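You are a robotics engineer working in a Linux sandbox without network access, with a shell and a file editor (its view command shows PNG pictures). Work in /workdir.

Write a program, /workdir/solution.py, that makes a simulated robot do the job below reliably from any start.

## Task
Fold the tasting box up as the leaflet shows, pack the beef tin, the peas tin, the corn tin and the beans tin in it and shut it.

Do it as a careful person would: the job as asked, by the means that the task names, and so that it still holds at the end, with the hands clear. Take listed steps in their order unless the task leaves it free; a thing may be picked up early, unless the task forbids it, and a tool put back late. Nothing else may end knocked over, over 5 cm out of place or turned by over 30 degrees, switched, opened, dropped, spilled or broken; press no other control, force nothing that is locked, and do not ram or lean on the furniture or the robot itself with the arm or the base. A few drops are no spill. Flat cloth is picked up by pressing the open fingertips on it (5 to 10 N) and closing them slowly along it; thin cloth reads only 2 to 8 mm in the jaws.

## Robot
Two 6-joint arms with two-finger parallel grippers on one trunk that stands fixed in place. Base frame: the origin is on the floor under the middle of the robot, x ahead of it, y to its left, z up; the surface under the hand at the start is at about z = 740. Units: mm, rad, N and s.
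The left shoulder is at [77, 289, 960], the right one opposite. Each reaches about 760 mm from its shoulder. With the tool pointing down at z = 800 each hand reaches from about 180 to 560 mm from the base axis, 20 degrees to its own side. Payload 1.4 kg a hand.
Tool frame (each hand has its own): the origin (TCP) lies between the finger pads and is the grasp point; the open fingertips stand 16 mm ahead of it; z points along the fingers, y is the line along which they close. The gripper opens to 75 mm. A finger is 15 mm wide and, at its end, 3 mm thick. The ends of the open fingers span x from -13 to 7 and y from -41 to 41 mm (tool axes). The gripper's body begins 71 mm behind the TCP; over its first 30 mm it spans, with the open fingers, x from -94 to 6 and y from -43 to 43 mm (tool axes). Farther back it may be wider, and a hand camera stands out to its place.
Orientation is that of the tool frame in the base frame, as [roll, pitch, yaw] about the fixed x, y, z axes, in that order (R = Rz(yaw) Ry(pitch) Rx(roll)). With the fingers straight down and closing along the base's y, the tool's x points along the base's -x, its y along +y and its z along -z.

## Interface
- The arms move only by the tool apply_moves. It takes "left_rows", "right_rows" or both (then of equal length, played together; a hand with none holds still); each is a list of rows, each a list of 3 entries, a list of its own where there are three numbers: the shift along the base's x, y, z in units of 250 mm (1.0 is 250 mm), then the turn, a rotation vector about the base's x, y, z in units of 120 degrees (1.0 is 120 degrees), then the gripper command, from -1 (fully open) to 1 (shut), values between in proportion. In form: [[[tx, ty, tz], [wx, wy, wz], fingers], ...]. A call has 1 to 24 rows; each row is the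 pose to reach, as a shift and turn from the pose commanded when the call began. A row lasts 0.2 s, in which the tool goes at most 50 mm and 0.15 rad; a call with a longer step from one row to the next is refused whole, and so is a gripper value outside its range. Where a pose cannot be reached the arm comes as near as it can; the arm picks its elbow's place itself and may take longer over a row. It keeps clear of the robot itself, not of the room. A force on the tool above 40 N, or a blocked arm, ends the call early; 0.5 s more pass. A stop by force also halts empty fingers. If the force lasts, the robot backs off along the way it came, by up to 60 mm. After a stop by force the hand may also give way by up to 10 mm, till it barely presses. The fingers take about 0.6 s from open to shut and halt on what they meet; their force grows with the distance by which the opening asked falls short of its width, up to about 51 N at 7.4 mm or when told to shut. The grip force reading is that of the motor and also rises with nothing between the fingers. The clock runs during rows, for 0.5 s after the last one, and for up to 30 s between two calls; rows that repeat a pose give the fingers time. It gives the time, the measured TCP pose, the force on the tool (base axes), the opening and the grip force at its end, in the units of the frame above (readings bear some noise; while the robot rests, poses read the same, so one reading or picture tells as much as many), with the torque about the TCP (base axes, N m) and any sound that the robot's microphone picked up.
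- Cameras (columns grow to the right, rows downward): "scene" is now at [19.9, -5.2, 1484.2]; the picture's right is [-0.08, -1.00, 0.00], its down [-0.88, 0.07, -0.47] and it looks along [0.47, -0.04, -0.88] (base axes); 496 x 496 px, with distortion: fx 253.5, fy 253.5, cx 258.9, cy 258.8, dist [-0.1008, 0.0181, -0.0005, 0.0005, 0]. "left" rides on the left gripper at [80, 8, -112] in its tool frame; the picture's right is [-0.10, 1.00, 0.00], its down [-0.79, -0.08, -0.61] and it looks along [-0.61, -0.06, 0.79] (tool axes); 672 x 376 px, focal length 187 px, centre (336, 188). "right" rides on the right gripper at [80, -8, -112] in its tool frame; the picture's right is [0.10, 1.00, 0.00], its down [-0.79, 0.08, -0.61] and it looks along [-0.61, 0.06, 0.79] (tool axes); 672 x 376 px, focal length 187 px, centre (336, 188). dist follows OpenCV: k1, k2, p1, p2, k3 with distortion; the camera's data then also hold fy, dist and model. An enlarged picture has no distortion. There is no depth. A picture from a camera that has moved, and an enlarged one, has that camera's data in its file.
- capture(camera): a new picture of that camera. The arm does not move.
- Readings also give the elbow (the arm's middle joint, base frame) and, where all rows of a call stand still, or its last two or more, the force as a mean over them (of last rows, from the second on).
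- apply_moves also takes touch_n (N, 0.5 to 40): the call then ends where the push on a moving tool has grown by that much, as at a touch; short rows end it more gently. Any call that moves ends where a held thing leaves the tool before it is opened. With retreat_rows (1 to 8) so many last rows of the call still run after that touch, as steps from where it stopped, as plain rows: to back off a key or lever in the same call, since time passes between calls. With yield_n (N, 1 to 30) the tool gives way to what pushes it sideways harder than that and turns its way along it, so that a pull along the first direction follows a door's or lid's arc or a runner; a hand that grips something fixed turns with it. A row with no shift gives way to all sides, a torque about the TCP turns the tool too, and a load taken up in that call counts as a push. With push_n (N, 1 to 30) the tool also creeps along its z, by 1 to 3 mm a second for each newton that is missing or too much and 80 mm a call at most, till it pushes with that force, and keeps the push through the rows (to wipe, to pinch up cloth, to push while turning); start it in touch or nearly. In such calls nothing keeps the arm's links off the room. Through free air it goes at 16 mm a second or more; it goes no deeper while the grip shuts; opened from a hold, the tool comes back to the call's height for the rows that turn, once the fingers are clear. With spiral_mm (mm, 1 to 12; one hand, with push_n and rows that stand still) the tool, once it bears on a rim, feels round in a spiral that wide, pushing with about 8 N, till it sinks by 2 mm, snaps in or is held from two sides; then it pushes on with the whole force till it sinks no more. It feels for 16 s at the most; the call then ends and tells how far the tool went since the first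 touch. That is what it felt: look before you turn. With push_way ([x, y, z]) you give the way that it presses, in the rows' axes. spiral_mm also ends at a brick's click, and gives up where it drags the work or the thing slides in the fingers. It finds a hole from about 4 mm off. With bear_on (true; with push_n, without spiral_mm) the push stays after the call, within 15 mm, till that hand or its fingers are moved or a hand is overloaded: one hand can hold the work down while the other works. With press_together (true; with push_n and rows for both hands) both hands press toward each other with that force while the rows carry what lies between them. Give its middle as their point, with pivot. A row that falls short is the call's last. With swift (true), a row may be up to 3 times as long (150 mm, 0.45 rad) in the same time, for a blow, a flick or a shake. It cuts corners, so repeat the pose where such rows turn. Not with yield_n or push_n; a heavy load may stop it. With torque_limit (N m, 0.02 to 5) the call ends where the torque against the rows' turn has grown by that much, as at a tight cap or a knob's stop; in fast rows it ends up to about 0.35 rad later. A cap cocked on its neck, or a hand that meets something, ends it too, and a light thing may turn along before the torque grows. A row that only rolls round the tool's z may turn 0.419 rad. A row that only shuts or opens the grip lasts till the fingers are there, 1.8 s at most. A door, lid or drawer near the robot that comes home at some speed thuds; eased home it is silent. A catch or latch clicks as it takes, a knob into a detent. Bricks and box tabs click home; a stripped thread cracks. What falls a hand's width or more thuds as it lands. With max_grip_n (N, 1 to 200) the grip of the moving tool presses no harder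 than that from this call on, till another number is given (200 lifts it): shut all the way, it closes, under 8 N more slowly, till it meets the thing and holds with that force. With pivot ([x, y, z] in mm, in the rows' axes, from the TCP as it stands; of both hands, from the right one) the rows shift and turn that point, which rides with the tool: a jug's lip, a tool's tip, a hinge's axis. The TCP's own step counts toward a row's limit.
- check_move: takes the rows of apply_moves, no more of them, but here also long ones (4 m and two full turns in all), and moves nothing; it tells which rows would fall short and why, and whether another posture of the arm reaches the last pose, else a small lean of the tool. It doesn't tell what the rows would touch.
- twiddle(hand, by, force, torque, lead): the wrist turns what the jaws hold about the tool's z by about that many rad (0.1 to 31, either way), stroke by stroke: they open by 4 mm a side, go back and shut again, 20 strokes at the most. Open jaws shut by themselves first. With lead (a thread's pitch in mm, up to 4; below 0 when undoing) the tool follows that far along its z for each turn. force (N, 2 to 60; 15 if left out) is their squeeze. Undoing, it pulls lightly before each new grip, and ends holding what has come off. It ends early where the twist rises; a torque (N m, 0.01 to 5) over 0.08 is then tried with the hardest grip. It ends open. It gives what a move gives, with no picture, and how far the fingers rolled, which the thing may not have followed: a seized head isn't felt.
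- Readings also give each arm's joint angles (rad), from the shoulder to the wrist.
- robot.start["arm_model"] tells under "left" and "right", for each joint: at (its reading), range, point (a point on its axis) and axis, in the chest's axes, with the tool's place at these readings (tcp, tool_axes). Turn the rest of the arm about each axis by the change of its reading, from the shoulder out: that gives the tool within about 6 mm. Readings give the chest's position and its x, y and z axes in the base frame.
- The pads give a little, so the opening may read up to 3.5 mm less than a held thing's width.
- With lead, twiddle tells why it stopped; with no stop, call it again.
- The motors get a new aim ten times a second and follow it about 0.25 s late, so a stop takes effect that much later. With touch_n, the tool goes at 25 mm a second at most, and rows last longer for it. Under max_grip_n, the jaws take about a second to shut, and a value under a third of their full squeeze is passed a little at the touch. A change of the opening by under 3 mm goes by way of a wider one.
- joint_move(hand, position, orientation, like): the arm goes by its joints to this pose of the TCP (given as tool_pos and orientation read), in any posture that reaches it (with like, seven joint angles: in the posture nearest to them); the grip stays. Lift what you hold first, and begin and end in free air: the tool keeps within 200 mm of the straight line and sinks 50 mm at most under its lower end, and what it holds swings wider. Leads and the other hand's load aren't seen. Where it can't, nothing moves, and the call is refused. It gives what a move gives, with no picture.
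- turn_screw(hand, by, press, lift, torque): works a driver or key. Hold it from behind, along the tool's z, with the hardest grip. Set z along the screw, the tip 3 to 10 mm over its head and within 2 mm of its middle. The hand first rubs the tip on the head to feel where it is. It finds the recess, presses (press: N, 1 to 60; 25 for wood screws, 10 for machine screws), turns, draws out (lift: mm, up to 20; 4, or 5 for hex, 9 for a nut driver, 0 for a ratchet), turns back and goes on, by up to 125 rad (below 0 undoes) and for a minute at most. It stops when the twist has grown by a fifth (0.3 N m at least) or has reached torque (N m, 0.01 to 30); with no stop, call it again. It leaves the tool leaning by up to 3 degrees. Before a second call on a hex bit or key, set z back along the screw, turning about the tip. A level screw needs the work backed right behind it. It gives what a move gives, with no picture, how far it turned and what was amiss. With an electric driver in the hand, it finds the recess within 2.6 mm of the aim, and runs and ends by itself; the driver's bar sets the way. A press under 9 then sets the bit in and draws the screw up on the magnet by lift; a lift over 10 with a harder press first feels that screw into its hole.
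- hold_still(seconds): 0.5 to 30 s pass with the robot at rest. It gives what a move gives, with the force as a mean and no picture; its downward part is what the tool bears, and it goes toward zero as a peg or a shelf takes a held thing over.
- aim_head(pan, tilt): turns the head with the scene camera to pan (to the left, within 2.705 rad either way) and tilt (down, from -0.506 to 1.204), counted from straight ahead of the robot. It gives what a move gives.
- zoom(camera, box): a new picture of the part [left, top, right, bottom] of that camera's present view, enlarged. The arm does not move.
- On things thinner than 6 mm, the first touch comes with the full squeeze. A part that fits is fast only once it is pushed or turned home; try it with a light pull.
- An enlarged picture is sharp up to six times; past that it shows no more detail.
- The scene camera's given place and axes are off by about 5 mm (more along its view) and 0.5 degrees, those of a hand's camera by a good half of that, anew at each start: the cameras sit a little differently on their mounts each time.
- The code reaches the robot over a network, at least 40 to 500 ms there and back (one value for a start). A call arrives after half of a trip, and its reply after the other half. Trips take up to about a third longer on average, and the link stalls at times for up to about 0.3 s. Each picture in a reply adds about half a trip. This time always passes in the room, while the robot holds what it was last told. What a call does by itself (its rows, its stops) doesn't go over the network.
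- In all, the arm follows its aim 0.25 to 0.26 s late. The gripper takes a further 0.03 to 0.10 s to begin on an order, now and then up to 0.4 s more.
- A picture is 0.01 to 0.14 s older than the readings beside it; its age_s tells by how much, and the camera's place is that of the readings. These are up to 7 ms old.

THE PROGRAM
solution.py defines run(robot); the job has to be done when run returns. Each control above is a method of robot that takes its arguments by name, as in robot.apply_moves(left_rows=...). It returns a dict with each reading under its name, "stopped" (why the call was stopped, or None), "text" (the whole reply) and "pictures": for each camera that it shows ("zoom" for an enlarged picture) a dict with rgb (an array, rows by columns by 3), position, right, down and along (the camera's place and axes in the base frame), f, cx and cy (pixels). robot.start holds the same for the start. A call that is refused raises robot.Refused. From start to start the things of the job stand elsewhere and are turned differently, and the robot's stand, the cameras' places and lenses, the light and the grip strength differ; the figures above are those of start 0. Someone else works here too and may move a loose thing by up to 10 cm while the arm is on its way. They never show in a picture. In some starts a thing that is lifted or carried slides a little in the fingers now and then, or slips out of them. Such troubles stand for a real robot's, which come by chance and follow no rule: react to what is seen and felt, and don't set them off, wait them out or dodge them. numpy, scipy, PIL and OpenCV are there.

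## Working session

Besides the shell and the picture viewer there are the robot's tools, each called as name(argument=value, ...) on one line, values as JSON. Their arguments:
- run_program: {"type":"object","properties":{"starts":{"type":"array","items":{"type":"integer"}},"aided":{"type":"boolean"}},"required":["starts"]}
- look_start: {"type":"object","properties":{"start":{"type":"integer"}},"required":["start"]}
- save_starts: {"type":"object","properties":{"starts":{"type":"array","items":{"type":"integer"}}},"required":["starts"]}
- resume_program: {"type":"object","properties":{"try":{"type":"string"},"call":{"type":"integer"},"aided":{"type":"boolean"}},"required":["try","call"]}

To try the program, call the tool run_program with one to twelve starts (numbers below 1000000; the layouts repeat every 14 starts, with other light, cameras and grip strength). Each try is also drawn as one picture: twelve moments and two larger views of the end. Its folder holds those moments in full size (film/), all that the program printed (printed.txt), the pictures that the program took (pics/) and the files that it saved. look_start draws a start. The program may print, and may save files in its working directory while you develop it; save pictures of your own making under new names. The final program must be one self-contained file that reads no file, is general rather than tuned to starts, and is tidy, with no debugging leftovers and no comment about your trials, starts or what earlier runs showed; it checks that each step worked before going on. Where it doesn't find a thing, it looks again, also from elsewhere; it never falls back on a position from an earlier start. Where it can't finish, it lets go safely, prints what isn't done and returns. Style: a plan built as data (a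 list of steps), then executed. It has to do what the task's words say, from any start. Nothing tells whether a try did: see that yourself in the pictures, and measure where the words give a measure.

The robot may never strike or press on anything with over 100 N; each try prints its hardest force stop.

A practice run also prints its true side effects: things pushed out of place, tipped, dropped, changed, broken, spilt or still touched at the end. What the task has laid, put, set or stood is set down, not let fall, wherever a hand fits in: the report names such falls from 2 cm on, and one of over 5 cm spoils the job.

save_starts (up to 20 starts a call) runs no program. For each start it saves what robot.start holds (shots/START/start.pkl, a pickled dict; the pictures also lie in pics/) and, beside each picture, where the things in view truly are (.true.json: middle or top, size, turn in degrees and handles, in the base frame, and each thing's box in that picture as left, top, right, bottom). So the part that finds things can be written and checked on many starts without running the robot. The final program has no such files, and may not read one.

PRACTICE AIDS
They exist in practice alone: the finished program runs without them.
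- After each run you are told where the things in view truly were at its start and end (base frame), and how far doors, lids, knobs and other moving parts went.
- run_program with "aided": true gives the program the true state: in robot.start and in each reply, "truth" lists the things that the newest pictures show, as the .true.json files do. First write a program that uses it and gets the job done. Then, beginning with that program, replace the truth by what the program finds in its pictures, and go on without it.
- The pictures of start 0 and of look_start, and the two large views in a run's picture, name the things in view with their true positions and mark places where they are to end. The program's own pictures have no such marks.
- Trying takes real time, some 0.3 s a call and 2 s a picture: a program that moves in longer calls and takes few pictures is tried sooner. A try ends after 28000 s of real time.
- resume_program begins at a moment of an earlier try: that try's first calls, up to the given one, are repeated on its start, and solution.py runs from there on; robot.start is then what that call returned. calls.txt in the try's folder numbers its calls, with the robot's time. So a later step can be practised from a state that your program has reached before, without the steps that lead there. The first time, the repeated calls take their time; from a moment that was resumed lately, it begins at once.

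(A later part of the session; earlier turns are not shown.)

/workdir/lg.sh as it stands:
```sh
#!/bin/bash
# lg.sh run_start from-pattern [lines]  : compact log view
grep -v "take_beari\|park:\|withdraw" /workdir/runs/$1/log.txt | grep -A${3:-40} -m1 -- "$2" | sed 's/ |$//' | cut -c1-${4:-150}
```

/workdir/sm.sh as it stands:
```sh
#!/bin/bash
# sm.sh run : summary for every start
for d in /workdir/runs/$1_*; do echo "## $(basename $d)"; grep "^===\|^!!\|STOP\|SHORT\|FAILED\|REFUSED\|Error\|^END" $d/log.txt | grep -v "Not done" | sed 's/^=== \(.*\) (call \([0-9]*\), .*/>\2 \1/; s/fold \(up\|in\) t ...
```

```bash
cd /workdir; ./sm.sh 066 130 1800
```

```text
## 066_start0
>6 take the bearings of the hands;>15 right side;[150] loosen:1070 r RS=4 SHORT right hand would fall short: row 7 (row 7: the arm would meet the other arm; short by 2.0 mm and 0.;>181 left side;[200] loosen:1070 l LS=5 SHORT left hand would fall short: row 6, 7 (row 6: the arm would meet the other arm; short by 2.0 mm and ;[214] loosen:1070 l LS=31 SHORT left hand would fall short: row 6, 7 (row 6: the arm would meet the other arm; short by 2.0 mm and;>245 right front ear;>267 right back ear;>295 left front ear;>317 left back ear;[332] fold_back_:1165 l LBE=172 STOP stopped in row 4 (left hand): the held thing left the tool; the commanded pose is now the mea;>347 raise the front wall;>413 roll the inner wall down into its slots;[434] SEE FAILED [398.0,0.0,0.0] d[-1.0,9.0,0.0] mis3.5 FW=45/24 WT=16/34 IW=0/5 LS=76/72 RS=77/82 16s;!! roll the inner wall down into its slots: the box is not seen in the shape it should have;[464] roll_front:1214 r IW=42 STOP stopped in row 2 (right hand): the held thing left the tool; the commanded pose is now the meas;>498 fold the lid's right wing;[544] SEE FAILED [337.5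,-3.2,0.9] d[-2.5,9.8,-1.1] mis5.2 WT=90/70 IW=90/107 LS=90/84 LFE=90/82 RS=90/84 RFE=90/83 RW=0/4 37s;!! fold the lid's right wing: the box is not seen in the shape it should have;[558] SEE FAILED [337.5,-3.2,0.9] d[-2.5,9.8,-1.1] mis4.1 WT=90/53 IW=90/60 LS=90/84 LFE=90/82 RS=90/84 RFE=90/82 RW=0/4 26s;!! fold the lid's right wing: the box is not seen in the shape it should have;[570] SEE FAILED [337.5,-3.2,0.9] d[-2.5,9.8,-1.1] mis5.0 WT=90/53 IW=90/60 LS=90/84 LFE=90/82 RS=90/84 RFE=90/82 28s;!! fold the lid's right wing: the box is not seen in the shape it should have;[581] SEE FAILED [337.5,-3.2,0.9] d[-2.5,9.8,-1.1] mis4.1 WT=90/53 IW=90/60 LS=90/84 LFE=90/82 RS=90/

## 066_start10
>6 take the bearings of the hands;>15 right side;[143] loosen:1070 r RS=6 SHORT right hand would fall short: row 7 (row 7: the arm would meet the other arm; short by 4.0 mm and 0.;>174 left side;[193] loosen:1070 l LS=4 SHORT left hand would fall short: row 6, 7 (row 6: the arm would meet the other arm; short by 2.0 mm and ;[237] loosen:1070 l LS=32 SHORT left hand would fall short: row 6, 7 (row 6: the arm would meet the other arm; short by 2.0 mm and;END call 268, 406 s real {'LFE': -4, 'LS': 79, 'RFE': -5, 'LBE': -4, 'RS': 78, 'WT': 0, 'IW': 0, 'FW': 0, 'RBE': -5, 'BW': 0, 'RW';

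## 066_start3
>6 take the bearings of the hands;>15 right side;[119] loosen:1070 r RS=5 SHORT right hand would fall short: row 6, 7 (row 6: the arm would meet the other arm; short by 3.0 mm and;[163] loosen:1070 r RS=27 SHORT right hand would fall short: row 6, 7 (row 6: the arm would meet the other arm; short by 3.0 mm an;END call 188, 364 s real {'LFE': 0, 'LS': 0, 'LBE': 0, 'IW': 0, 'WT': 0, 'FW': 0, 'RFE': 0, 'RS': 10, 'RBE': 0, 'RW': 0, 'BW': 0, ;

## 066_start5
>6 take the bearings of the hands;>15 right side;[119] loosen:1070 r RS=5 SHORT right hand would fall short: row 6, 7 (row 6: the arm would meet the other arm; short by 2.0 mm and;[163] loosen:1070 r RS=30 SHORT right hand would fall short: row 6, 7 (row 6: the arm would meet the other arm; short by 2.0 mm an;>194 left side;[213] loosen:1070 l LS=2 SHORT left hand would fall short: row 6, 7 (row 6: the arm would meet the other arm; short by 2.0 mm and ;[227] loosen:1070 l LS=27 SHORT left hand would fall short: row 6, 7 (row 6: the arm would meet the other arm; short by 2.0 mm and;>258 right front ear;>280 right back ear;>308 left front ear;>330 left back ear;>386 raise the front wall;[405] loosen:1070 r box[414,-12,-3] SHORT right hand would fall short: row 5, 6, 7 (row 5: the arm would meet the other arm; short;[407] loosen:1072 r SHORT right hand would fall short: row 8 (row 8: the arm would meet the robot's body; short by 4.0 mm and 0.08;[421] loosen:1072 r SHORT right hand would fall short: row 2 (row 2: the arm would meet the other arm; short by 11.0 mm and 0.035 ;[422] loosen:1073 REFUSED joint_move was refused: it found no way there; nothing moved;[491] loosen:1070 r box[417,-24,0] SHORT right hand would fall short: row 5, 6, 7 (row 5: the arm would meet the other arm; short ;[493] loosen:1072 r SHORT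 right hand would fall short: row 8 (row 8: the arm would meet the robot's body; short by 3.0 mm and 0.07;[505] loosen:1070 r box[426,-30,2] STOP stopped in row 7 (right hand): the force on the tool passed its limit at 44 N (the reading;!! raise the front wall: stopped in row 7 (right hand): the force on the tool passed its limit at 44 N (the readings are from afte;END call 514, 1120 s real {'RFE': 68, 'LFE': 67, 'RS': 80, 'RBE': 90, 'LS': 74, 'WT': 0, 'FW': 0, 'IW'

## 066_start9
>6 take the bearings of the hands;>15 right side;[182] loosen:1072 r box[500,7,3] STOP stopped in row 3 (left hand): the force on the tool passed its limit at 40 N (the readings a;!! right side: stopped in row 3 (left hand): the force on the tool passed its limit at 40 N (the readings are from after the stop);END call 277, 467 s real {'LFE': 0, 'LS': 0, 'LBE': 0, 'IW': 0, 'WT': 0, 'FW': 0, 'RFE': 0, 'RS': 0, 'RBE': 0, 'BW': 0, 'RW': 0, ';
```

```bash
cd /workdir; grep "^END" runs/066_start0/log.txt | cut -c1-40; ./lg.sh 066_start3 "right side" 200 120 | grep "loosen\|fold_flap\|hold_down\|SEE" | cut -c1-105 | head -48; echo; grep "loosen\|hold_down:1049\|SEE" runs/066_start9/log.txt | tail -32 | cut -c1-100
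```

```text
END call 581, 1188 s real {'RS': 84, 'RB
[100] SEE [383.2,17.8,-2.2] d[-11.8,3.8,-0.2] mis0.9  1s
[102] hold_down:1047 l p[-45,-15,60] e[-3,0,0] F[0,0,0] o0
[104] hold_down:1048 l p[-44,-15,16] e[-2,0,1] F[0,-1,2] o0
[106] hold_down:1049 l p[-43,-18,-2] e[-1,-3,-17] F[-5,-2,13] o0
[107] SEE [383.2,18.8,-2.1] d[-11.8,4.8,-0.1] mis0.8  2s
[109] fold_flap:1092 r p[130,-2,38] e[2,-2,1] F[1,0,2] o38
[111] loosen:1066 r p[124,-1,15] e[0,-1,1] F[2,-3,0] o45
[113] loosen:1067 r p[124,-1,7] e[0,-1,2] F[0,0,2] o45
[115] loosen:1068 r p[124,-1,-2] e[0,-1,-8] F[1,-2,8] o45
[117] loosen:1069 r p[104,-2,-5] e[37,-2,-11] F[14,-1,7] o46 | box[395,13,-2]
[119] loosen:1070 r p[95,-4,5] e[26,-4,5] F[7,-2,4] o44 | RS=5 SHORT right hand would fall short: row 6, 
[121] loosen:1072 r p[127,-1,43] e[4,-1,-2] F[-1,3,-1] o45
[123] SEE [383.5,17.0,-2.1] d[-11.5,4.0,-0.1] mis0.8 RS=0/5 2s
[125] fold_flap:1095 r p[127,0,7] e[1,0,1] F[0,0,2] o38
[127] fold_flap:1096 r p[62,1,38] e[0,1,-1] F[1,0,0] o38
[129] fold_flap:1100 r p[48,1,44] e[-1,1,2] F[2,-4,1] o38
[131] fold_flap:1100 r p[40,-2,35] e[1,-2,2] F[2,-3,0] o27
[133] fold_flap:1100 r p[38,0,27] e[0,0,2] F[1,-2,2] o20
[135] fold_flap:1109 r p[101,5,81] e[-2,5,-3] F[-1,0,-1] o20
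[144] SEE [383.5,15.2,-2.1] d[-10.5,3.2,-0.1] mis0.8 RS=0/4 RFE=0/0 RBE=-3/0 4s
[146] hold_down:1047 l p[-44,-15,61] e[-2,0,1] F[0,1,2] o0
[148] hold_down:1048 l p[-43,-15,16] e[-1,0,1] F[0,-2,2] o0
[150] hold_down:1049 l p[-42,-17,-2] e[0,-2,-17] F[-4,-1,12] o0
[151] SEE [383.5,16.0,-2.0] d[-10.5,4.0,-0.0] mis0.7 RS=0/4 2s
[153] fold_flap:1092 r p[130,-1,37] e[2,-1,0] F[0,0,2] o38
[155] loosen:1066 r p[122,0,15] e[-1,0,1] F[2,-3,1] o45
[157] loosen:1067 r p[123,-1,7] e[-1,-1,2] F[1,-1,1] o45 | box[394,11,-2]
[159] loosen:1068 r p[123,-2,-3] e[0,-2,-8] F[1,-1,9] o44
[161] loosen:1069 r p[104,-3,-5] e[36,-3,-11] F[14,-1,7] o46
[163] loosen:1070 r p[103,-3,5] e[34,-3,5] F[14,-2,3] o46 | RS=27 SHORT right hand would fall short: row 
[165] loosen:1072 r p[126,0,42] e[3,0,-3] F[-1,4,-2] o44 | RS=9
[167] SEE [383.2,14.8,-2.1] d[-10.8,3.8,-0.1] mis0.8 RS=0/9 2s
[169] fold_flap:1095 r p[127,0,6] e[1,0,1] F[0,0,2] o39
[171] fold_flap:1096 r p[64,1,37] e[2,1,-3] F[-1,1,-2] o39
[173] fold_flap:1100 r p[49,1,43] e[0,1,0] F[2,-3,1] o39
[175] fold_flap:1100 r p[41,-1,34] e[2,-1,0] F[2,-3,2] o28
[177] fold_flap:1100 r p[41,0,26] e[2,0,1] F[1,-1,1] o20
[179] fold_flap:1109 r p[101,5,80] e[-1,5,-3] F[-1,0,-2] o20
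[188] SEE [383.0,12.8,-2.2] d[-11.0,2.8,-0.2] mis0.8 RS=21/10 RFE=-6/0 RBE=-8/0 4s

[191] SEE [499.0,7.0,2.6] d[-1.0,0.0,-0.4] mis0.8 RS=0/0 RFE=2/0 RBE=-2/0 4s
[197] hold_down:1049 l p[-42,-17,0] e[0,-2,-15] F[-4,-3,10] o0 |
[198] SEE [499.2,7.8,2.8] d[-0.8,0.8,-0.2] mis0.6  1s
[202] loosen:1066 r p[124,-2,17] e[1,-2,4] F[2,-6,1] o45 |
[204] loosen:1067 r p[124,-1,9] e[1,-1,3] F[1,-3,0] o45 |
[206] loosen:1068 r p[125,-1,-1] e[1,-1,-6] F[1,3,7] o45 |
[208] loosen:1069 r p[104,-2,-3] e[37,-2,-9] F[14,-6,7] o46 |
[210] loosen:1070 r p[65,-3,3] e[-3,-3,1] F[1,-3,12] o45 |
[212] loosen:1072 r p[129,-3,34] e[5,-3,-12] F[-2,6,-1] o45 |
[214] SEE [499.8,7.5,3.4] d[-1.2,0.5,0.4] mis0.7 RS=0/0 2s
[216] loosen:1066 r p[126,0,15] e[2,0,2] F[1,-3,1] o45 |
[218] loosen:1067 r p[125,0,7] e[1,0,2] F[1,-3,0] o45 |
[220] loosen:1068 r p[124,0,-1] e[1,0,-6] F[-1,6,9] o45 |
[222] loosen:1069 r p[104,-1,-4] e[36,-1,-9] F[13,-4,6] o46 |
[224] loosen:1070 r p[68,-4,4] e[1,-4,1] F[1,-3,12] o45 |
[226] loosen:1072 r p[129,-2,33] e[5,-2,-12] F[-1,6,0] o45 |
[228] SEE [500.2,6.8,3.7] d[-0.8,-0.2,-0.3] mis0.7 RS=0/0 2s
[230] loosen:1066 r p[127,-1,16] e[3,-1,2] F[-1,0,1] o45 |
[232] loosen:1067 r p[126,-1,8] e[2,-1,2] F[2,-7,1] o45 |
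[234] loosen:1068 r p[125,0,-1] e[1,0,-7] F[0,0,7] o45 |
[236] loosen:1069 r p[103,-2,-3] e[43,-2,-9] F[15,-4,6] o46 |
[238] loosen:1070 r p[66,-3,3] e[5,-3,5] F[1,-2,13] o45 | box[502,8,5]
[240] loosen:1072 r p[129,-3,33] e[5,-3,-13] F[0,0,-3] o45 |
[242] SEE [502.0,7.5,4.8] d[0.0,0.5,-0.2] mis0.7 RS=0/0 3s
[244] loosen:1066 r p[124,-1,15] e[0,-1,1] F[1,-6,0] o45 |
[246] loosen:1067 r p[124,-1,9] e[0,-1,3] F[0,1,2] o45 |
[248] loosen:1068 r p[124,-1,0] e[0,-1,-6] F[1,-5,6] o45 |
[250] loosen:1069 r p[103,-2,-3] e[43,-2,-9] F[14,-3,7] o46 |
[252] loosen:1070 r p[86,-5,5] e[25,-4,6] F[3,3,14] o44 |
[254] loosen:1072 r p[129,-3,34] e[5,-3,-12] F[0,7,-1] o45 |
[256] SEE [501.5,7.0,4.9] d[-0.5,0.0,-0.1] mis0.7 RS=0/0 2s
[277] SEE [501.5,5.5,4.8] d[-0.5,-0.5,-0.2] mis0.7 RS=0/0 RFE=2/0 RBE=-2/0 4s
```

```bash
cd /workdir; ./lg.sh 066_start0 "raise the front" 75 150 | grep -v "TIN\|hold_down:104[78]" | sed 's/SHORT right hand would fall short/SH/' | cut -c1-140; grep "fold_flap:1107\|SEE" runs/066_start10/log.txt | sed -n '/^\[15[0-9]\]/,$p' | cut -c1-100 | head -24
```

```text
=== raise the front wall (call 347, 620 s real, 409 s robot)
[353] hold_down:1049 l p[-36,-16,-2] e[-1,-1,-17] F[-5,-2,10] o0
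[354] SEE [400.0,4.2,-2.7] d[1.0,2.2,0.3] mis0.6  2s
[356] raise_fron:1181 r p[16,-148,43] e[1,-1,2] F[1,-1,1] o75
[358] loosen:1066 r p[17,-145,20] e[2,2,3] F[0,-1,2] o75
[360] loosen:1067 r p[16,-145,12] e[1,2,4] F[1,-1,1] o75
[362] loosen:1068 r p[16,-145,10] e[1,2,1] F[2,0,4] o75
[364] loosen:1069 r p[21,-128,3] e[6,-37,-6] F[3,-13,6] o75 | box[403,-2,-3]
[366] loosen:1070 r p[12,-92,17] e[-3,-5,8] F[4,-8,8] o74 | box[410,-6,0]
[368] loosen:1072 r p[17,-142,57] e[2,5,9] F[1,6,5] o74
[370] SEE [409.2,-3.5,0.5] d[-0.8,2.5,0.5] mis0.7 FW=0/1 WT=0/1 4s
[372] loosen:1066 r p[18,-149,19] e[3,-2,2] F[1,-2,2] o75
[374] loosen:1067 r p[17,-148,12] e[2,-1,3] F[0,0,1] o75
[376] loosen:1068 r p[16,-148,10] e[1,-1,1] F[0,-2,6] o75
[378] loosen:1069 r p[18,-131,3] e[3,-40,-6] F[0,-14,5] o75
[380] loosen:1070 r p[15,-112,23] e[0,-25,14] F[0,-15,8] o73 | box[417,-10,2]
[382] loosen:1072 r p[17,-157,47] e[2,-10,-2] F[-2,2,-2] o75
[384] SEE [417.0,-6.8,2.7] d[0.0,3.2,0.7] mis0.8 FW=0/0 WT=0/0 6s
[386] raise_fron:1185 r p[14,-145,10] e[-1,-1,1] F[1,-1,2] o75
[388] raise_fron:1186 r p[17,-134,7] e[2,-18,-2] F[0,-9,5] o75
[390] raise_fron:1189 r p[18,-132,21] e[3,-18,-8] F[-1,-7,-2] o75 | WT=3 FW=5 IW=2
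[392] raise_fron:1189 r p[17,-127,38] e[2,-20,-7] F[0,-5,-3] o75 | WT=8 FW=11 IW=7
[394] raise_fron:1189 r p[19,-121,54] e[4,-19,-7] F[-4,-4,0] o66 | WT=13 FW=19 IW=12
[396] raise_fron:1189 r p[20,-109,68] e[5,-17,-5] F[-3,-3,2] o55 | WT=25 FW=26 IW=14
[398] raise_fron:1189 r p[20,-94,76] e[5,-15,-5] F[-3,-2,1] o46 | WT=38 FW=32 IW=16 box[418,-12,3]
[400] raise_fron:1189 r p[20,-76,78] e[5,-13,-5] F[-3,0,2] o35 | WT=57 FW=40
[402] raise_fron:1189 r p[20,-56,77] e[5,-9,-1] F[1,-3,5] o30 | RS=72 RFE=76 LFE=75 LS=70 WT=63 FW=55
[404] raise_fron:1189 r p[20,-36,72] e[5,-4,0] F[3,-5,3] o30 | RFE=94 LFE=95 WT=68 FW=70
[406] raise_fron:1190 r p[9,-130,135] e[-6,2,2] F[0,-1,-1] o60 | RFE=69 LFE=67 LS=72 WT=34 FW=33 IW=5
[413] SEE [416.2,-7.2,2.8] d[0.2,3.8,-0.2] mis0.7 FW=45/33 WT=16/34 IW=0/5 LS=76/72 RS=77/72 6s
=== roll the inner wall down into its slots (call 413, 762 s real, 490 s robot)
[417] slide_box:1031 r p[92,1,79] e[-1,1,2] F[0,0,1] o36
[419] slide_box:1032 r p[93,0,33] e[-1,0,1] F[0,0,1] o36
[421] slide_box:1033 r p[89,0,33] e[-5,0,1] F[-2,3,4] o2 | RS=88 RFE=77 FW=21
[423] slide_box:1034 r p[84,-21,33] e[-1,1,1] F[0,6,3] o2 | FW=20 box[399,-9,0]
[425] slide_box:1035 r p[85,-21,32] e[-1,2,0] F[3,-4,1] o36 | RS=82 RFE=69 FW=24
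[434] SEE FAILED [398.0,0.0,0.0] d[-1.0,9.0,0.0] mis3.5 FW=45/24 WT=16/34 IW=0/5 LS=76/72 RS=77/82 16s
!! roll the inner wall down into its slots: the box is not seen in the shape it should have
[435] SEE [400.2,-5.8,0.4] d[1.2,3.2,0.4] mis0.4 FW=39/24 WT=14/34 IW=0/5 LS=75/72 LFE=67/67 RS=82/82 RFE=69/69 12s
[441] hold_down:1049 l p[-35,-18,-3] e[0,-3,-18] F[-4,0,12] o0
[442] SEE [400.0,-5.8,0.5] d[1.0,3.2,0.5] mis0.4 FW=39/24 WT=14/34 IW=0/5 2s
[444] roll_front:1205 r p[23,-155,118] e[3,0,-2] F[2,-2,-1] o0
[446] roll_front:1209 r p[26,-132,54] e[6,-4,-1] F[2,-3,0] o0 | RS=80 WT=37 FW=31
[448] roll_front:1211 r p[21,-103,72] e[1,-3,-1] F[1,-2,0] o0 | RS=74 RFE=75 LFE=72 LS=70 FW=52
[450] roll_front:1211 r p[20,-77,78] e[0,-3,0] F[2,-4,0] o0 | RFE=80 LFE=79 WT=50 FW=64 IW=8
[452] roll_front:1211 r p[20,-58,74] e[0,-4,-1] F[2,-4,2] o0 | RFE=88 LFE=90 WT=53 FW=77
[454] roll_front:1214 r p[19,-59,63] e[-1,0,3] F[2,-1,5] o41 | RS=77 RFE=104 LFE=107 LS=75 WT=57 FW=88 IW=11
[456] roll_front:1214 r p[20,-56,51] e[0,1,3] F[1,-2,8] o45 | RS=84 RFE=101 LFE=104 LS=83 WT=69 IW=15
[458] roll_front:1214 r p[20,-57,38] e[0,0,2] F[0,-2,8] o44 | RS=88 RFE=90 LFE=92 LS=89 WT=87 FW=86
[460] roll_front:1214 r p[20,-57,33] e[0,0,2] F[3,-6,6] o38 | RS=90 LFE=90 WT=98 FW=89 IW=17 box[399,-11,0]
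[462] roll_front:1214 r p[19,-60,27] e[-1,0,3] F[2,-2,9] o33 | IW=30
[464] roll_front:1214 r p[17,-62,25] e[-3,0,6] F[0,1,0] o29 | IW=42 STOP stopped in row 2 (right hand): the held thing left the tool; the co
[466] roll_front:1214 r p[18,-63,21] e[-2,-1,3] F[1,-3,8] o26 | IW=48
[468] roll_front:1217 r p[16,-61,7] e[-4,3,2] F[2,-3,4] o30 | IW=56
[470] roll_front:1218 r p[16,-71,7] e[-4,-1,3] F[0,1,8] o9 | WT=70 IW=110
[472] roll_front:1221 r p[19,-72,5] e[-1,-2,1] F[0,0,1] o30 | IW=108
[474] roll_front:1222 r p[46,-67,59] e[1,3,-5] F[-1,0,-1] o30
[477] roll_front:1225 r p[38,-68,76] e[-2,1,1] F[1,0,1] o0
[479] roll_front:1226 r p[38,-69,63] e[-2,0,3] F[-1,1,1] o0
[481] roll_front:1226 r p[39,-69,61] e[-2,0,3] F[0,-1,1] o0
[483] roll_front:1228 r p[39,-71,49] e[-3,-2,-9] F[2,1,10] o0
[485] roll_front:1228 r p[39,-71,49] e[0,0,0] F[2,1,10] o0
[487] roll_front:1228 r p[39,-72,48] e[0,0,-1] F[5,-1,16] o0
[489] roll_front:1228 r p[39,-72,48] e[0,0,0] F[6,2,21] o0 | box[399,-13,0]
[498] SEE [401.2,-10.2,0.5] d[2.2,2.8,0.5] mis0.4 FW=90/90 WT=90/70 IW=90/107 LS=90/88 LFE=90/90 RS=90/89 RFE=90/90 15s
=== fold the lid's right wing (call 498, 946 s real, 599 s robot)
[159] fold_flap:1107 r p[49,-3,25] e[11,-3,2] F[6,-3,10] o20 | RFE=-8 RS=139 RBE=-8
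[161] fold_flap:1107 r p[48,-3,23] e[10,-3,4] F[4,-1,10] o20 | RFE=-14 RS=142 RBE=-14
[163] fold_flap:1107 r p[47,-3,22] e[10,-3,4] F[6,-1,12] o20 | RFE=-18 RBE=-18
[174] SEE [401.8,8.5,1.5] d[-0.2,-1.5,0.5] mis0.5 RS=81/79 RFE=-5/-5 RBE=-5/-5 4s
[181] SEE [401.5,8.2,1.3] d[-0.5,-1.8,0.3] mis0.7  1s
[197] SEE [401.2,9.8,1.5] d[-0.8,-1.2,0.5] mis0.7 LS=0/4 2s
[218] SEE [401.2,10.8,1.6] d[-0.8,-1.2,-0.4] mis0.4 LS=0/6 LFE=3/0 LBE=1/0 4s
[225] SEE [401.2,10.5,1.5] d[-0.8,-1.5,-0.5] mis0.6 LS=0/6 2s
[241] SEE [401.0,11.8,1.5] d[-1.0,-1.2,-0.5] mis0.7 LS=0/11 2s
[253] fold_flap:1107 l p[-47,-3,25] e[-8,-3,3] F[-4,1,9] o20 | LFE=-6 LS=138 LBE=-6
[255] fold_flap:1107 l p[-46,-3,24] e[-7,-3,4] F[-4,0,10] o20 | LFE=-11 LS=140 LBE=-11
[257] fold_flap:1107 l p[-45,-3,23] e[-6,-3,4] F[-4,-2,10] o20 | LFE=-16 LS=142 LBE=-16
[268] SEE [401.0,12.5,1.7] d[-1.0,-1.5,-0.3] mis0.5 LS=80/79 LFE=-4/-4 LBE=-4/-4 4s
```

```bash
cd /workdir; ls runs/040_start10 runs/066_start0; tail -22 runs/040_start10/log.txt | cut -c1-190; grep -n "def tabs\|def roll\|def click" st2.py st3.py e1[0-9].py 2>/dev/null | head
```

```text
runs/040_start10:
calls.txt
film
film.png
log.txt
pics
printed.txt
s171_box.png
solution.py

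runs/066_start0:
calls.txt
film
film.png
log.txt
pics
printed.txt
rec.pkl
solution.py
state.pkl
[157] start: r p[17,-71,16] e[0,0,0] F[0,0,0] o30 | FW=90 IW=104 WT=75 box[0 0 1] y-85 t0  
[159] up: r p[44,-69,73] e[2,2,-3] F[-1,1,-2] o30 | FW=90 IW=103 WT=76 box[0 0 1] y-85 t0  
     grip 0.0 []
[161] above: r p[40,-71,60] e[0,-2,4] F[0,-1,3] o0 | FW=90 IW=103 WT=76 box[1 0 1] y-85 t0  
     grip 41.0 []
[162] push8: r p[39,-72,50] e[-1,-3,-6] F[1,1,10] o0 | FW=90 IW=98 WT=81 box[1 0 1] y-85 t0  
     grip 40.8 [('heard', 'click, click')]
[163] push14: r p[39,-73,48] e[-1,-4,-8] F[3,0,14] o0 | FW=89 IW=95 WT=84 box[1 0 1] y-85 t0  
     grip 41.1 []
[164] push20: r p[39,-73,47] e[-1,-4,-9] F[5,1,22] o0 | FW=89 IW=89 WT=90 box[1 0 1] y-85 t0  
     grip 40.8 []
[165] push26: r p[39,-73,46] e[-1,-4,-10] F[8,1,27] o0 | FW=89 IW=87 WT=92 box[1 0 1] y-85 t0  
     grip 40.0 []
[166] off: r p[39,-65,89] e[-1,4,-27] F[0,0,-2] o0 | FW=89 IW=87 WT=92 box[1 0 1] y-85 t0  
     grip 40.7 []
[170] end: r p[251,-102,159] e[0,2,-1] F[1,3,0] o0 | FW=89 IW=87 LBE=90 LFE=90 LS=90 RBE=94 RS=90 WT=92 box[0 0 1] y-85 t0  
     grip 40.8 []
st2.py:67:def roll(b):
```

```bash
cd /workdir && ls && wc -l src/* && cat src/a_geometry.py src/b_motion.py
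```

```text
__pycache__
an1.py
an2.py
an3.py
an4.py
an5.py
an6.py
an7.py
an8.py
cal10.py
cal_016_start10.pkl
cal_016_start5.pkl
chk.py
data
e1.py
e10.py
e11.py
e12.py
e13.py
e14.py
e15.py
e16.py
e17.py
e18.py
e19.py
e2.py
e20.py
e21.py
e22.py
e3.py
e4.py
e5.py
e6.py
e7.py
e8.py
e9.py
ed.py
geo.py
keepcal.py
kin.py
last.sh
lg.sh
lib.py
lib2.py
mk.py
mk.sh
mkcal.py
model.py
mont.py
off.py
outl.py
pics
plot.py
rect.py
runs
shots
sm.sh
solution.py
src
st.py
st2.py
st3.py
st4.py
st5.py
start0
t1.py
t10.py
t11.py
t12.py
t13.py
t14.py
t15.py
t16.py
t17.py
t18.py
t19.py
t2.py
t3.py
t4.py
t5.py
top.py
x1.py
x2.py
x3.py
  204 src/a_geometry.py
  231 src/b_motion.py
  281 src/c_vision.py
  173 src/d_job.py
  394 src/e_skills.py
  171 src/f_pack.py
  116 src/g_plan.py
  126 src/z_dev.py
 1696 total
"""Fold the tasting box, pack the four tins in it and shut it.

Lengths are in mm and angles in degrees unless a name or comment says otherwise.
Box frame: u to the right, v from the front wall to the lid, w up from the table,
with the origin under the middle of the box's floor. Moves are written for the
right hand and mirrored in u for the left.
"""
from collections import namedtuple

import cv2
import numpy as np
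from scipy.optimize import least_squares
from scipy.spatial.transform import Rotation, Slerp

HANDS = ("left", "right")
SIGN = {"left": -1, "right": 1}
OTHER = {"left": "right", "right": "left"}
TABLE = 740.0
UP = np.array([0.0, 0.0, 1.0])


class Hitch(Exception):
    """An action did not go as meant; the hands withdraw and the step is looked at again."""


# ---------------------------------------------------------------- geometry

def sin(angle):
    return np.sin(np.radians(angle))


def cos(angle):
    return np.cos(np.radians(angle))


def norm(vector):
    return float(np.linalg.norm(vector))


def unit(vector):
    return np.asarray(vector, float) / norm(vector)


def spin(axis, radians):
    """Rotation matrix about a unit axis."""
    x, y, z = axis
    k = np.array([[0, -z, y], [z, 0, -x], [-y, x, 0]])
    return np.eye(3) + np.sin(radians) * k + (1 - np.cos(radians)) * k @ k


def yawed(angle):
    return spin(UP, np.radians(angle))


def rotvec(matrix):
    return Rotation.from_matrix(matrix).as_rotvec()


def matrix_of(vector):
    return Rotation.from_rotvec(vector).as_matrix()


def tool_axes(along, spine):
    """Tool axes with z along the fingers and x, the camera's side, as near `spine` as can be."""
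    z = unit(along)
    x = unit(spine - z * np.dot(spine, z))
    return np.column_stack([x, np.cross(z, x), z])


def pointing(lean=0, tilt=0):
    """Fingers down, turned by `lean` toward the box's middle and by `tilt` toward +v."""
    return np.array([-sin(lean), cos(lean) * sin(tilt), -cos(lean) * cos(tilt)])


def compass(angle):
    """A level direction in the box frame: 0 is +v, 180 is -v and 270 is +u."""
    return np.array([-sin(angle), cos(angle), 0.0])


NEAR, OUTWARD = compass(180), compass(270)


class Way(namedtuple("Way", "point axes gap finger", defaults=(0.0, 0))):
    """A pose of a hand in the base frame, with the jaws `gap` apart. `point` is the tip of
    the finger on the tool's +y or -y side (finger 1 or -1), or the middle between the tips."""

    @property
    def tip(self):
        return self.point - self.axes[:, 1] * self.finger * self.gap / 2

    def moved(self, shift):
        return self._replace(point=self.point + shift)

    def raised(self, height):
        return self.moved(UP * height)

    def backed(self, distance):
        return self.moved(-distance * self.axes[:, 2])

    def opened(self, gap):
        return Way(self.tip, self.axes, gap)


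# ---------------------------------------------------------------- the box and the tins

CARD = 3.0
Panel = namedtuple("Panel", "parent crease outward outline")


def mirrored(half):
    return half + [(-u, v) for u, v in half[::-1]]


def blank_panels():
    """Each panel of the flat blank: its parent, a point on its crease, the way it
    lies from there and its outline, anticlockwise."""
    panels = {
        "floor": Panel(None, (0, 0), (0, 1), mirrored([(86.5, -74), (86.5, 74)])),
        "front wall": Panel("floor", (0, -74), (0, -1), mirrored([(87, -121), (87, -74)])),
        "wall top": Panel("front wall", (0, -121), (0, -1), mirrored([(83, -127.6), (83, -121)])),
        "inner wall": Panel("wall top", (0, -127.6), (0, -1),
                            mirrored([(62, -173.5), (80, -171.5), (83, -127.6)])),
        "back wall": Panel("floor", (0, 74), (0, 1), mirrored([(86, 74), (86, 121)])),
        "lid": Panel("back wall", (0, 121), (0, 1), mirrored([(82, 121), (82, 257)])),
        "tuck": Panel("lid", (0, 257), (0, 1), mirrored([(76, 257), (65, 296)])),
    }
    for hand, s in SIGN.items():
        side = hand + " side"
        for name, parent, (u, v), (du, dv), outline in (
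            ("side", "floor", (86.5, 0), (1, 0), [(86.5, -71), (133.5, -71), (133.5, 71), (86.5, 71)]),
            ("front ear", side, (110, -70.7), (0, -1),
             [(89, -129.5), (121, -129.5), (131.5, -110), (131.5, -70.7), (89, -70.7)]),
            ("back ear", side, (110, 70.7), (0, 1),
             [(89, 70.7), (131.5, 70.7), (131.5, 104.5), (121, 124), (89, 124)]),
            ("wing", "lid", (82, 190), (1, 0),
             [(82, 126), (89, 126), (97, 130), (105, 139), (113, 152), (120, 167), (120, 236), (82, 250)]),
        ):
            panels[f"{hand} {name}"] = Panel(parent, (s * u, v), (s * du, dv),
                                             [(s * a, b) for a, b in outline][::s])
    return panels


PANELS = blank_panels()
BLANK_OUTLINE = np.array(mirrored([
    (30, -171.5), (32, -174.5), (62, -174.5), (64, -171.5), (80, -171.5), (83, -122), (87, -122),
    (89, -129.5), (121, -129.5), (131.5, -110), (131.5, -71), (133.5, -71), (133.5, 71), (131.5, 71),
    (131.5, 104.5), (121, 124), (89, 124), (89, 126), (97, 130), (105, 139), (113, 152), (120, 167),
    (120, 236), (82, 250), (82, 257), (76, 257), (65, 296)]))


class Box:
    """Where the box lies (yaw 0: its lid away from the robot) and how far each crease is folded."""

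    def __init__(self, x, y, yaw, angles=None):
        self.pose = np.array([x, y, yaw], float)
        self.angles = dict(angles or dict.fromkeys(list(PANELS)[1:], 0.0))
        self.origin = np.array([x, y, TABLE])
        self.axes = yawed(yaw - 90)

    def __getitem__(self, crease):
        return self.angles[crease]

    def vector(self, hand, vector):
        return self.axes @ np.multiply(vector, (SIGN[hand], 1, 1))

    def local(self, hand, point):
        return self.axes.T @ (point - self.origin) * (SIGN[hand], 1, 1)

    def way(self, hand, point, along, spine, gap=0.0, finger=None):
        """A Way from box coordinates; `finger` is the direction in which the working finger lies."""
        axes = tool_axes(self.vector(hand, along), self.vector(hand, spine))
        side = 0 if finger is None else int(np.sign(axes[:, 1] @ self.vector(hand, finger)))
        return Way(self.origin + self.vector(hand, point), axes, gap, side)

    def slabs(self):
        """Each panel's outline in the base frame, on its lower and on its upper face."""
        frames, slabs = {None: (self.axes, self.origin)}, {}
        for name, (parent, crease, (du, dv), outline) in PANELS.items():
            fold = spin((dv, -du, 0), np.radians(self.angles.get(name, 0)))
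            hinge = np.array([*crease, CARD / 2])
            axes, origin = frames[parent]
            axes, origin = frames[name] = axes @ fold, origin + axes @ (hinge - fold @ hinge)
            lower = origin + np.array(outline) @ axes[:, :2].T
            slabs[name] = np.array([lower, lower + CARD * axes[:, 2]])
        return slabs


def on_lid(wall, lid, along, off=0):
    """(v, w) of a point `along` the lid from its crease and `off` its inner face."""
    slope = wall + lid
    return (74 + 47 * cos(wall) + along * cos(slope) - off * sin(slope),
            CARD / 2 + 47 * sin(wall) + along * sin(slope) + off * cos(slope))


TIN = np.array([66.0, 52.0, 20.0])
TIN_TOP, TIN_LABEL = np.array([64.0, 50.0, 20.0]), np.array([54.0, 32.0, 20.0])
TIN_CORNERS = np.array([(a, b, c) for c in (-1, 1) for a, b in ((-1, -1), (1, -1), (1, 1), (-1, 1))]) / 2
# Colours as (log red/green, log blue/green), counted from the white table top.
TIN_COLOURS = {"beef tin": (0.75, -0.05), "peas tin": (-0.42, -0.33),
               "corn tin": (0.19, -0.95), "beans tin": (-0.35, 0.38)}
CARD_COLOUR = np.array([0.16, -0.26])
Tin = namedtuple("Tin", "centre axes")


# ---------------------------------------------------------------- the arms

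JOINTS = [0, 1, 3, 4, 5, 6]
TIP = 16.0
STROKE = 75.0
DOWN = [0, 0, -1]


class Arm:
    """One arm's kinematics. `offsets` (rad) and `shift` turn its joint readings into its true
    pose, and `mount` is how its camera truly sits (shift and rotation vector in the tool frame)."""

    def __init__(self, model, chest):
        self.rest = np.array(model["at"])[JOINTS]
        self.limits = np.array(model["range"])[JOINTS].T + [[0.07], [-0.07]]
        self.limits[0, 2] += 0.2
        self.points = np.array(model["point"])[JOINTS] + chest
        self.directions = [unit(axis) for axis in np.array(model["axis"])[JOINTS]]
        self.axes = Rotation.from_matrix(np.transpose(model["tool_axes"])).as_matrix()
        self.tip = np.array(model["tcp"]) + chest + TIP * self.axes[:, 2]
        self.offsets, self.shift, self.mount = np.zeros(6), np.zeros(3), np.zeros(6)

    def forward(self, joints, aside=0.0):
        """Place, axes and Jacobian of the point `aside` from the tip along the tool's y."""
        turn, shift, points, directions = np.eye(3), np.zeros(3), [], []
        for point, direction, angle in zip(self.points, self.directions, joints - self.rest):
            points.append(turn @ point + shift)
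            directions.append(turn @ direction)
            step = spin(directions[-1], angle)
            turn, shift = step @ turn, points[-1] + step @ (shift - points[-1])
        tip = turn @ (self.tip + aside * self.axes[:, 1]) + shift
        jacobian = np.vstack([np.cross(directions, tip - np.array(points)).T, np.transpose(directions)])
        return tip, turn @ self.axes, jacobian

    def truly(self, joints, aside=0.0):
        tip, axes, jacobian = self.forward(joints + self.offsets, aside)
        return tip + self.shift, axes, jacobian

    def inverse(self, way, joints):
        """Joint readings that bring the way's point there, with the tool turned off the way's
        axes by no more than the reach demands; also what is left of the distance and turn."""
        weights = np.array([1, 1, 1, 20, 20, 20])
        for _ in range(60):
            point, axes, jacobian = self.truly(joints, way.finger * way.gap / 2)
            error = np.r_[way.point - point, rotvec(way.axes @ axes.T)] * weights
            jacobian = jacobian * weights[:, None]
            for _ in range(2):
                step = np.linalg.solve(jacobian.T @ jacobian + 10 * np.eye(6), jacobian.T @ error)
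                jacobian[:, np.where(step < 0, joints <= self.limits[0], joints >= self.limits[1])] = 0
            if norm(step) < 2e-4:
                break
            joints = np.clip(joints + step * min(1, 0.3 / np.abs(step).max()), *self.limits)
        return joints, norm(error)

    def posture(self, way):
        seeds = [np.array([0.6, 0.7, 1.6, 0.6, 1.57, roll]) for roll in (-1.2, 1.2)]
        return min((self.inverse(way, seed) for seed in seeds), key=lambda found: found[1])

    def reachable(self, way):
        """The way itself, or the same point with the least turned tool that gets there."""
        joints, _ = self.posture(way)
        return Way(*self.truly(joints)[:2], way.gap), joints

    def corrected(self, way, joints, sign):
        """A read pose as it truly is (sign 1), or a true pose as it will read (sign -1)."""
        pair = self.forward(joints), self.truly(joints)
        (tip0, axes0, _), (tip1, axes1, _) = pair[::sign]
        return Way(way.tip + tip1 - tip0, axes1 @ axes0.T @ way.axes, way.gap)


class Hands:
    """Moves the fingertips along Ways and keeps track of what each arm was last told."""

    def __init__(self, robot):
        self.robot, self.reply, self.heard = robot, robot.start, []
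        chest = np.array(robot.start["chest position"])
        self.arms = {hand: Arm(robot.start["arm_model"][hand], chest) for hand in HANDS}
        self.told, self.aim = {}, {}
        for hand in HANDS:
            self.rebase(hand, min(STROKE, self.reply[hand + "_opening"]))

    def call(self, control, **arguments):
        try:
            reply = getattr(self.robot, control)(**arguments)
        except self.robot.Refused as refusal:
            raise Hitch(f"{control} was refused: {refusal}") from refusal
        if "left_tool_pos" in reply:
            self.reply = reply
        if reply.get("heard"):
            self.heard.append(reply["heard"])
        return reply

    def joints(self, hand):
        return np.array(self.reply[hand + "_joint angles"])[JOINTS]

    def reading(self, hand):
        axes = Rotation.from_euler("xyz", self.reply[hand + "_orientation"]).as_matrix()
        return Way(self.reply[hand + "_tool_pos"] + TIP * axes[:, 2], axes, self.reply[hand + "_opening"])

    def actual(self, hand):
        return self.arms[hand].corrected(self.reading(hand), self.joints(hand), 1)

    def fingertip(self, hand, way):
        """Where the way's working finger, or the middle between the tips, has got to."""
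        now = self.actual(hand)
        return now.point + now.axes[:, 1] * way.finger * now.gap / 2

    def lag(self, hand):
        return self.actual(hand).point - self.aim[hand].point

    def rebase(self, hand, gap=None):
        """Count further moves from where the hand is, after a call that moved its command."""
        gap = self.aim[hand].gap if gap is None else gap
        self.told[hand] = self.reading(hand).opened(gap)
        self.aim[hand] = self.actual(hand).opened(gap)

    def anchor(self, hand):
        """In free air: give the arm its aim anew, as an absolute pose."""
        told = self.told[hand]
        try:
            self.call("joint_move", hand=hand, position=told.backed(TIP).point.tolist(),
                      orientation=Rotation.from_matrix(told.axes).as_euler("xyz").tolist())
        except Hitch:
            aim = self.aim[hand]
            self.rebase(hand)
            self.go(hand, aim, rest=1)

    def rows(self, hand, ways, step):
        """The ways cut into rows, each as a pair: the true pose and the pose to tell the arm."""
        arm, rows = self.arms[hand], []
        start, joints = self.aim[hand], arm.posture(self.aim[hand])[0]
        for way in ways:
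            end, end_joints = arm.reachable(way)
            turns = [start.axes, end.axes]
            if norm(rotvec(end.axes @ start.axes.T)) > 1:
                turns[1:1] = [arm.truly(q)[1] for q in np.linspace(joints, end_joints, 13)[1:-1]]
            sweep = max(norm(rotvec(b @ a.T)) for a, b in zip(turns, turns[1:])) * (len(turns) - 1)
            count = max(1, int(np.ceil(max(norm(end.point - start.point) / step, sweep / 0.12) - 1e-3)))
            turning = Slerp(np.linspace(0, 1, len(turns)), Rotation.from_matrix(turns))
            for share in np.linspace(0, 1, count + 1)[1:]:
                row = Way(start.point + share * (end.point - start.point), turning(share).as_matrix(),
                          start.gap + share * (end.gap - start.gap))
                joints, _ = arm.inverse(row, joints)
                row = Way(*arm.truly(joints)[:2], row.gap)
                rows.append((row, arm.corrected(row, joints, -1)))
            start = end
        return rows

    def row_of(self, hand, told):
        start = self.told[hand]
        return [((told.backed(TIP).point - start.backed(TIP).point) / 250).tolist(),
                (rotvec(told.axes @ start.axes.T) / np.radians(120)).tolist(),
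                float(np.clip(1 - 2 * told.gap / STROKE, -1, 1))]

    def in_reach(self, hand, ways):
        arm = self.arms[hand]
        rows = [self.row_of(hand, arm.corrected(*arm.reachable(way), -1)) for way in ways]
        return hand + " hand would fall short" not in self.call("check_move", **{hand + "_rows": rows})

    def go(self, hand, ways, **options):
        self.move({hand: [ways] if isinstance(ways, Way) else ways}, **options)

    def move(self, ways, step=36, rest=0, slack=35, carrying=False, **options):
        """Take each hand through its ways, `step` a row, and stand for `rest` rows at the end.
        A hand that ends more than `slack` off its aim has been held up."""
        rows = {hand: self.rows(hand, path, step) for hand, path in ways.items()}
        count = max(map(len, rows.values())) + rest
        rows = {hand: part + part[-1:] * (count - len(part)) for hand, part in rows.items()}
        for first in range(0, count, 24):
            parts = {hand: part[first:first + 24] for hand, part in rows.items()}
            stop = self.call("apply_moves", **options, **{
                hand + "_rows": [self.row_of(hand, told) for _, told in part] for hand, part in parts.items()
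            })["stopped"]
            for hand, part in parts.items():
                self.aim[hand], self.told[hand] = part[-1]
            if not stop and all(norm(self.lag(hand)) < slack for hand in ways):
                continue
            for hand in ways:
                self.rebase(hand)
            if carrying or "held thing left" not in (stop or ""):
                raise Hitch(stop or "a hand did not get where it was sent")
            reached = first + int(stop.split("row ")[1].split()[0]) - 1
            remaining = {hand: [aim for aim, _ in part[reached:]] for hand, part in rows.items()}
            return self.move(remaining, step=min(40, 1.3 * step), slack=slack, **options)

    def settle(self, hand, way, sag=(0, 0, 0), **options):
        """Go to the way and make up for the sag; gives the shift of the aim that this took."""
        shift = np.array(sag, float)
        for attempt in range(3):
            self.go(hand, way.moved(shift), rest=1, **options)
            miss = way.point - self.fingertip(hand, way)
            if np.abs(miss).max() < 1.5 or attempt == 2:
                return shift
            shift = shift + 0.8 * miss

    def approach(self, hand, way, clearance=150, **options):
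        """Cross at `clearance` over the table and come straight down to the way."""
        height, here = TABLE + clearance, self.aim[hand]
        above = [pose.raised(height - pose.point[2]) for pose in (here, way) if pose.point[2] < height - 10]
        self.go(hand, above + [way], rest=1, **options)

    def press(self, hand, force, **options):
        """Creep down from just above something till the fingers push on it and sink no more."""
        for _ in range(4):
            height = self.reading(hand).point[2]
            self.go(hand, self.aim[hand], rest=3 if force > 10 else 8, slack=90, push_n=force, push_way=DOWN, **options)
            self.rebase(hand)
            if force > 10 or height - self.reading(hand).point[2] < 5:
                return

    def grip(self, hand, gap, **options):
        self.go(hand, self.aim[hand].opened(gap), rest=3, **options)

    def lift(self, hand, height):
        self.go(hand, self.aim[hand].raised(height))
        self.anchor(hand)

    def park(self, hands=HANDS):
        """Up and out to the sides, where the arms hide nothing from the head."""
        ways = {}
        for hand in hands:
            here = self.aim[hand]
            home = Way(np.array([250, -SIGN[hand] * 430, TABLE + 180]), tool_axes(DOWN, (-1, 0, 0)), here.gap)
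            if norm(here.point - home.point) > 5:
                ways[hand] = [here.raised(max(0, TABLE + 140 - here.point[2])), home]
        if ways:
            self.move(ways)
        for hand in ways:
            self.anchor(hand)
```

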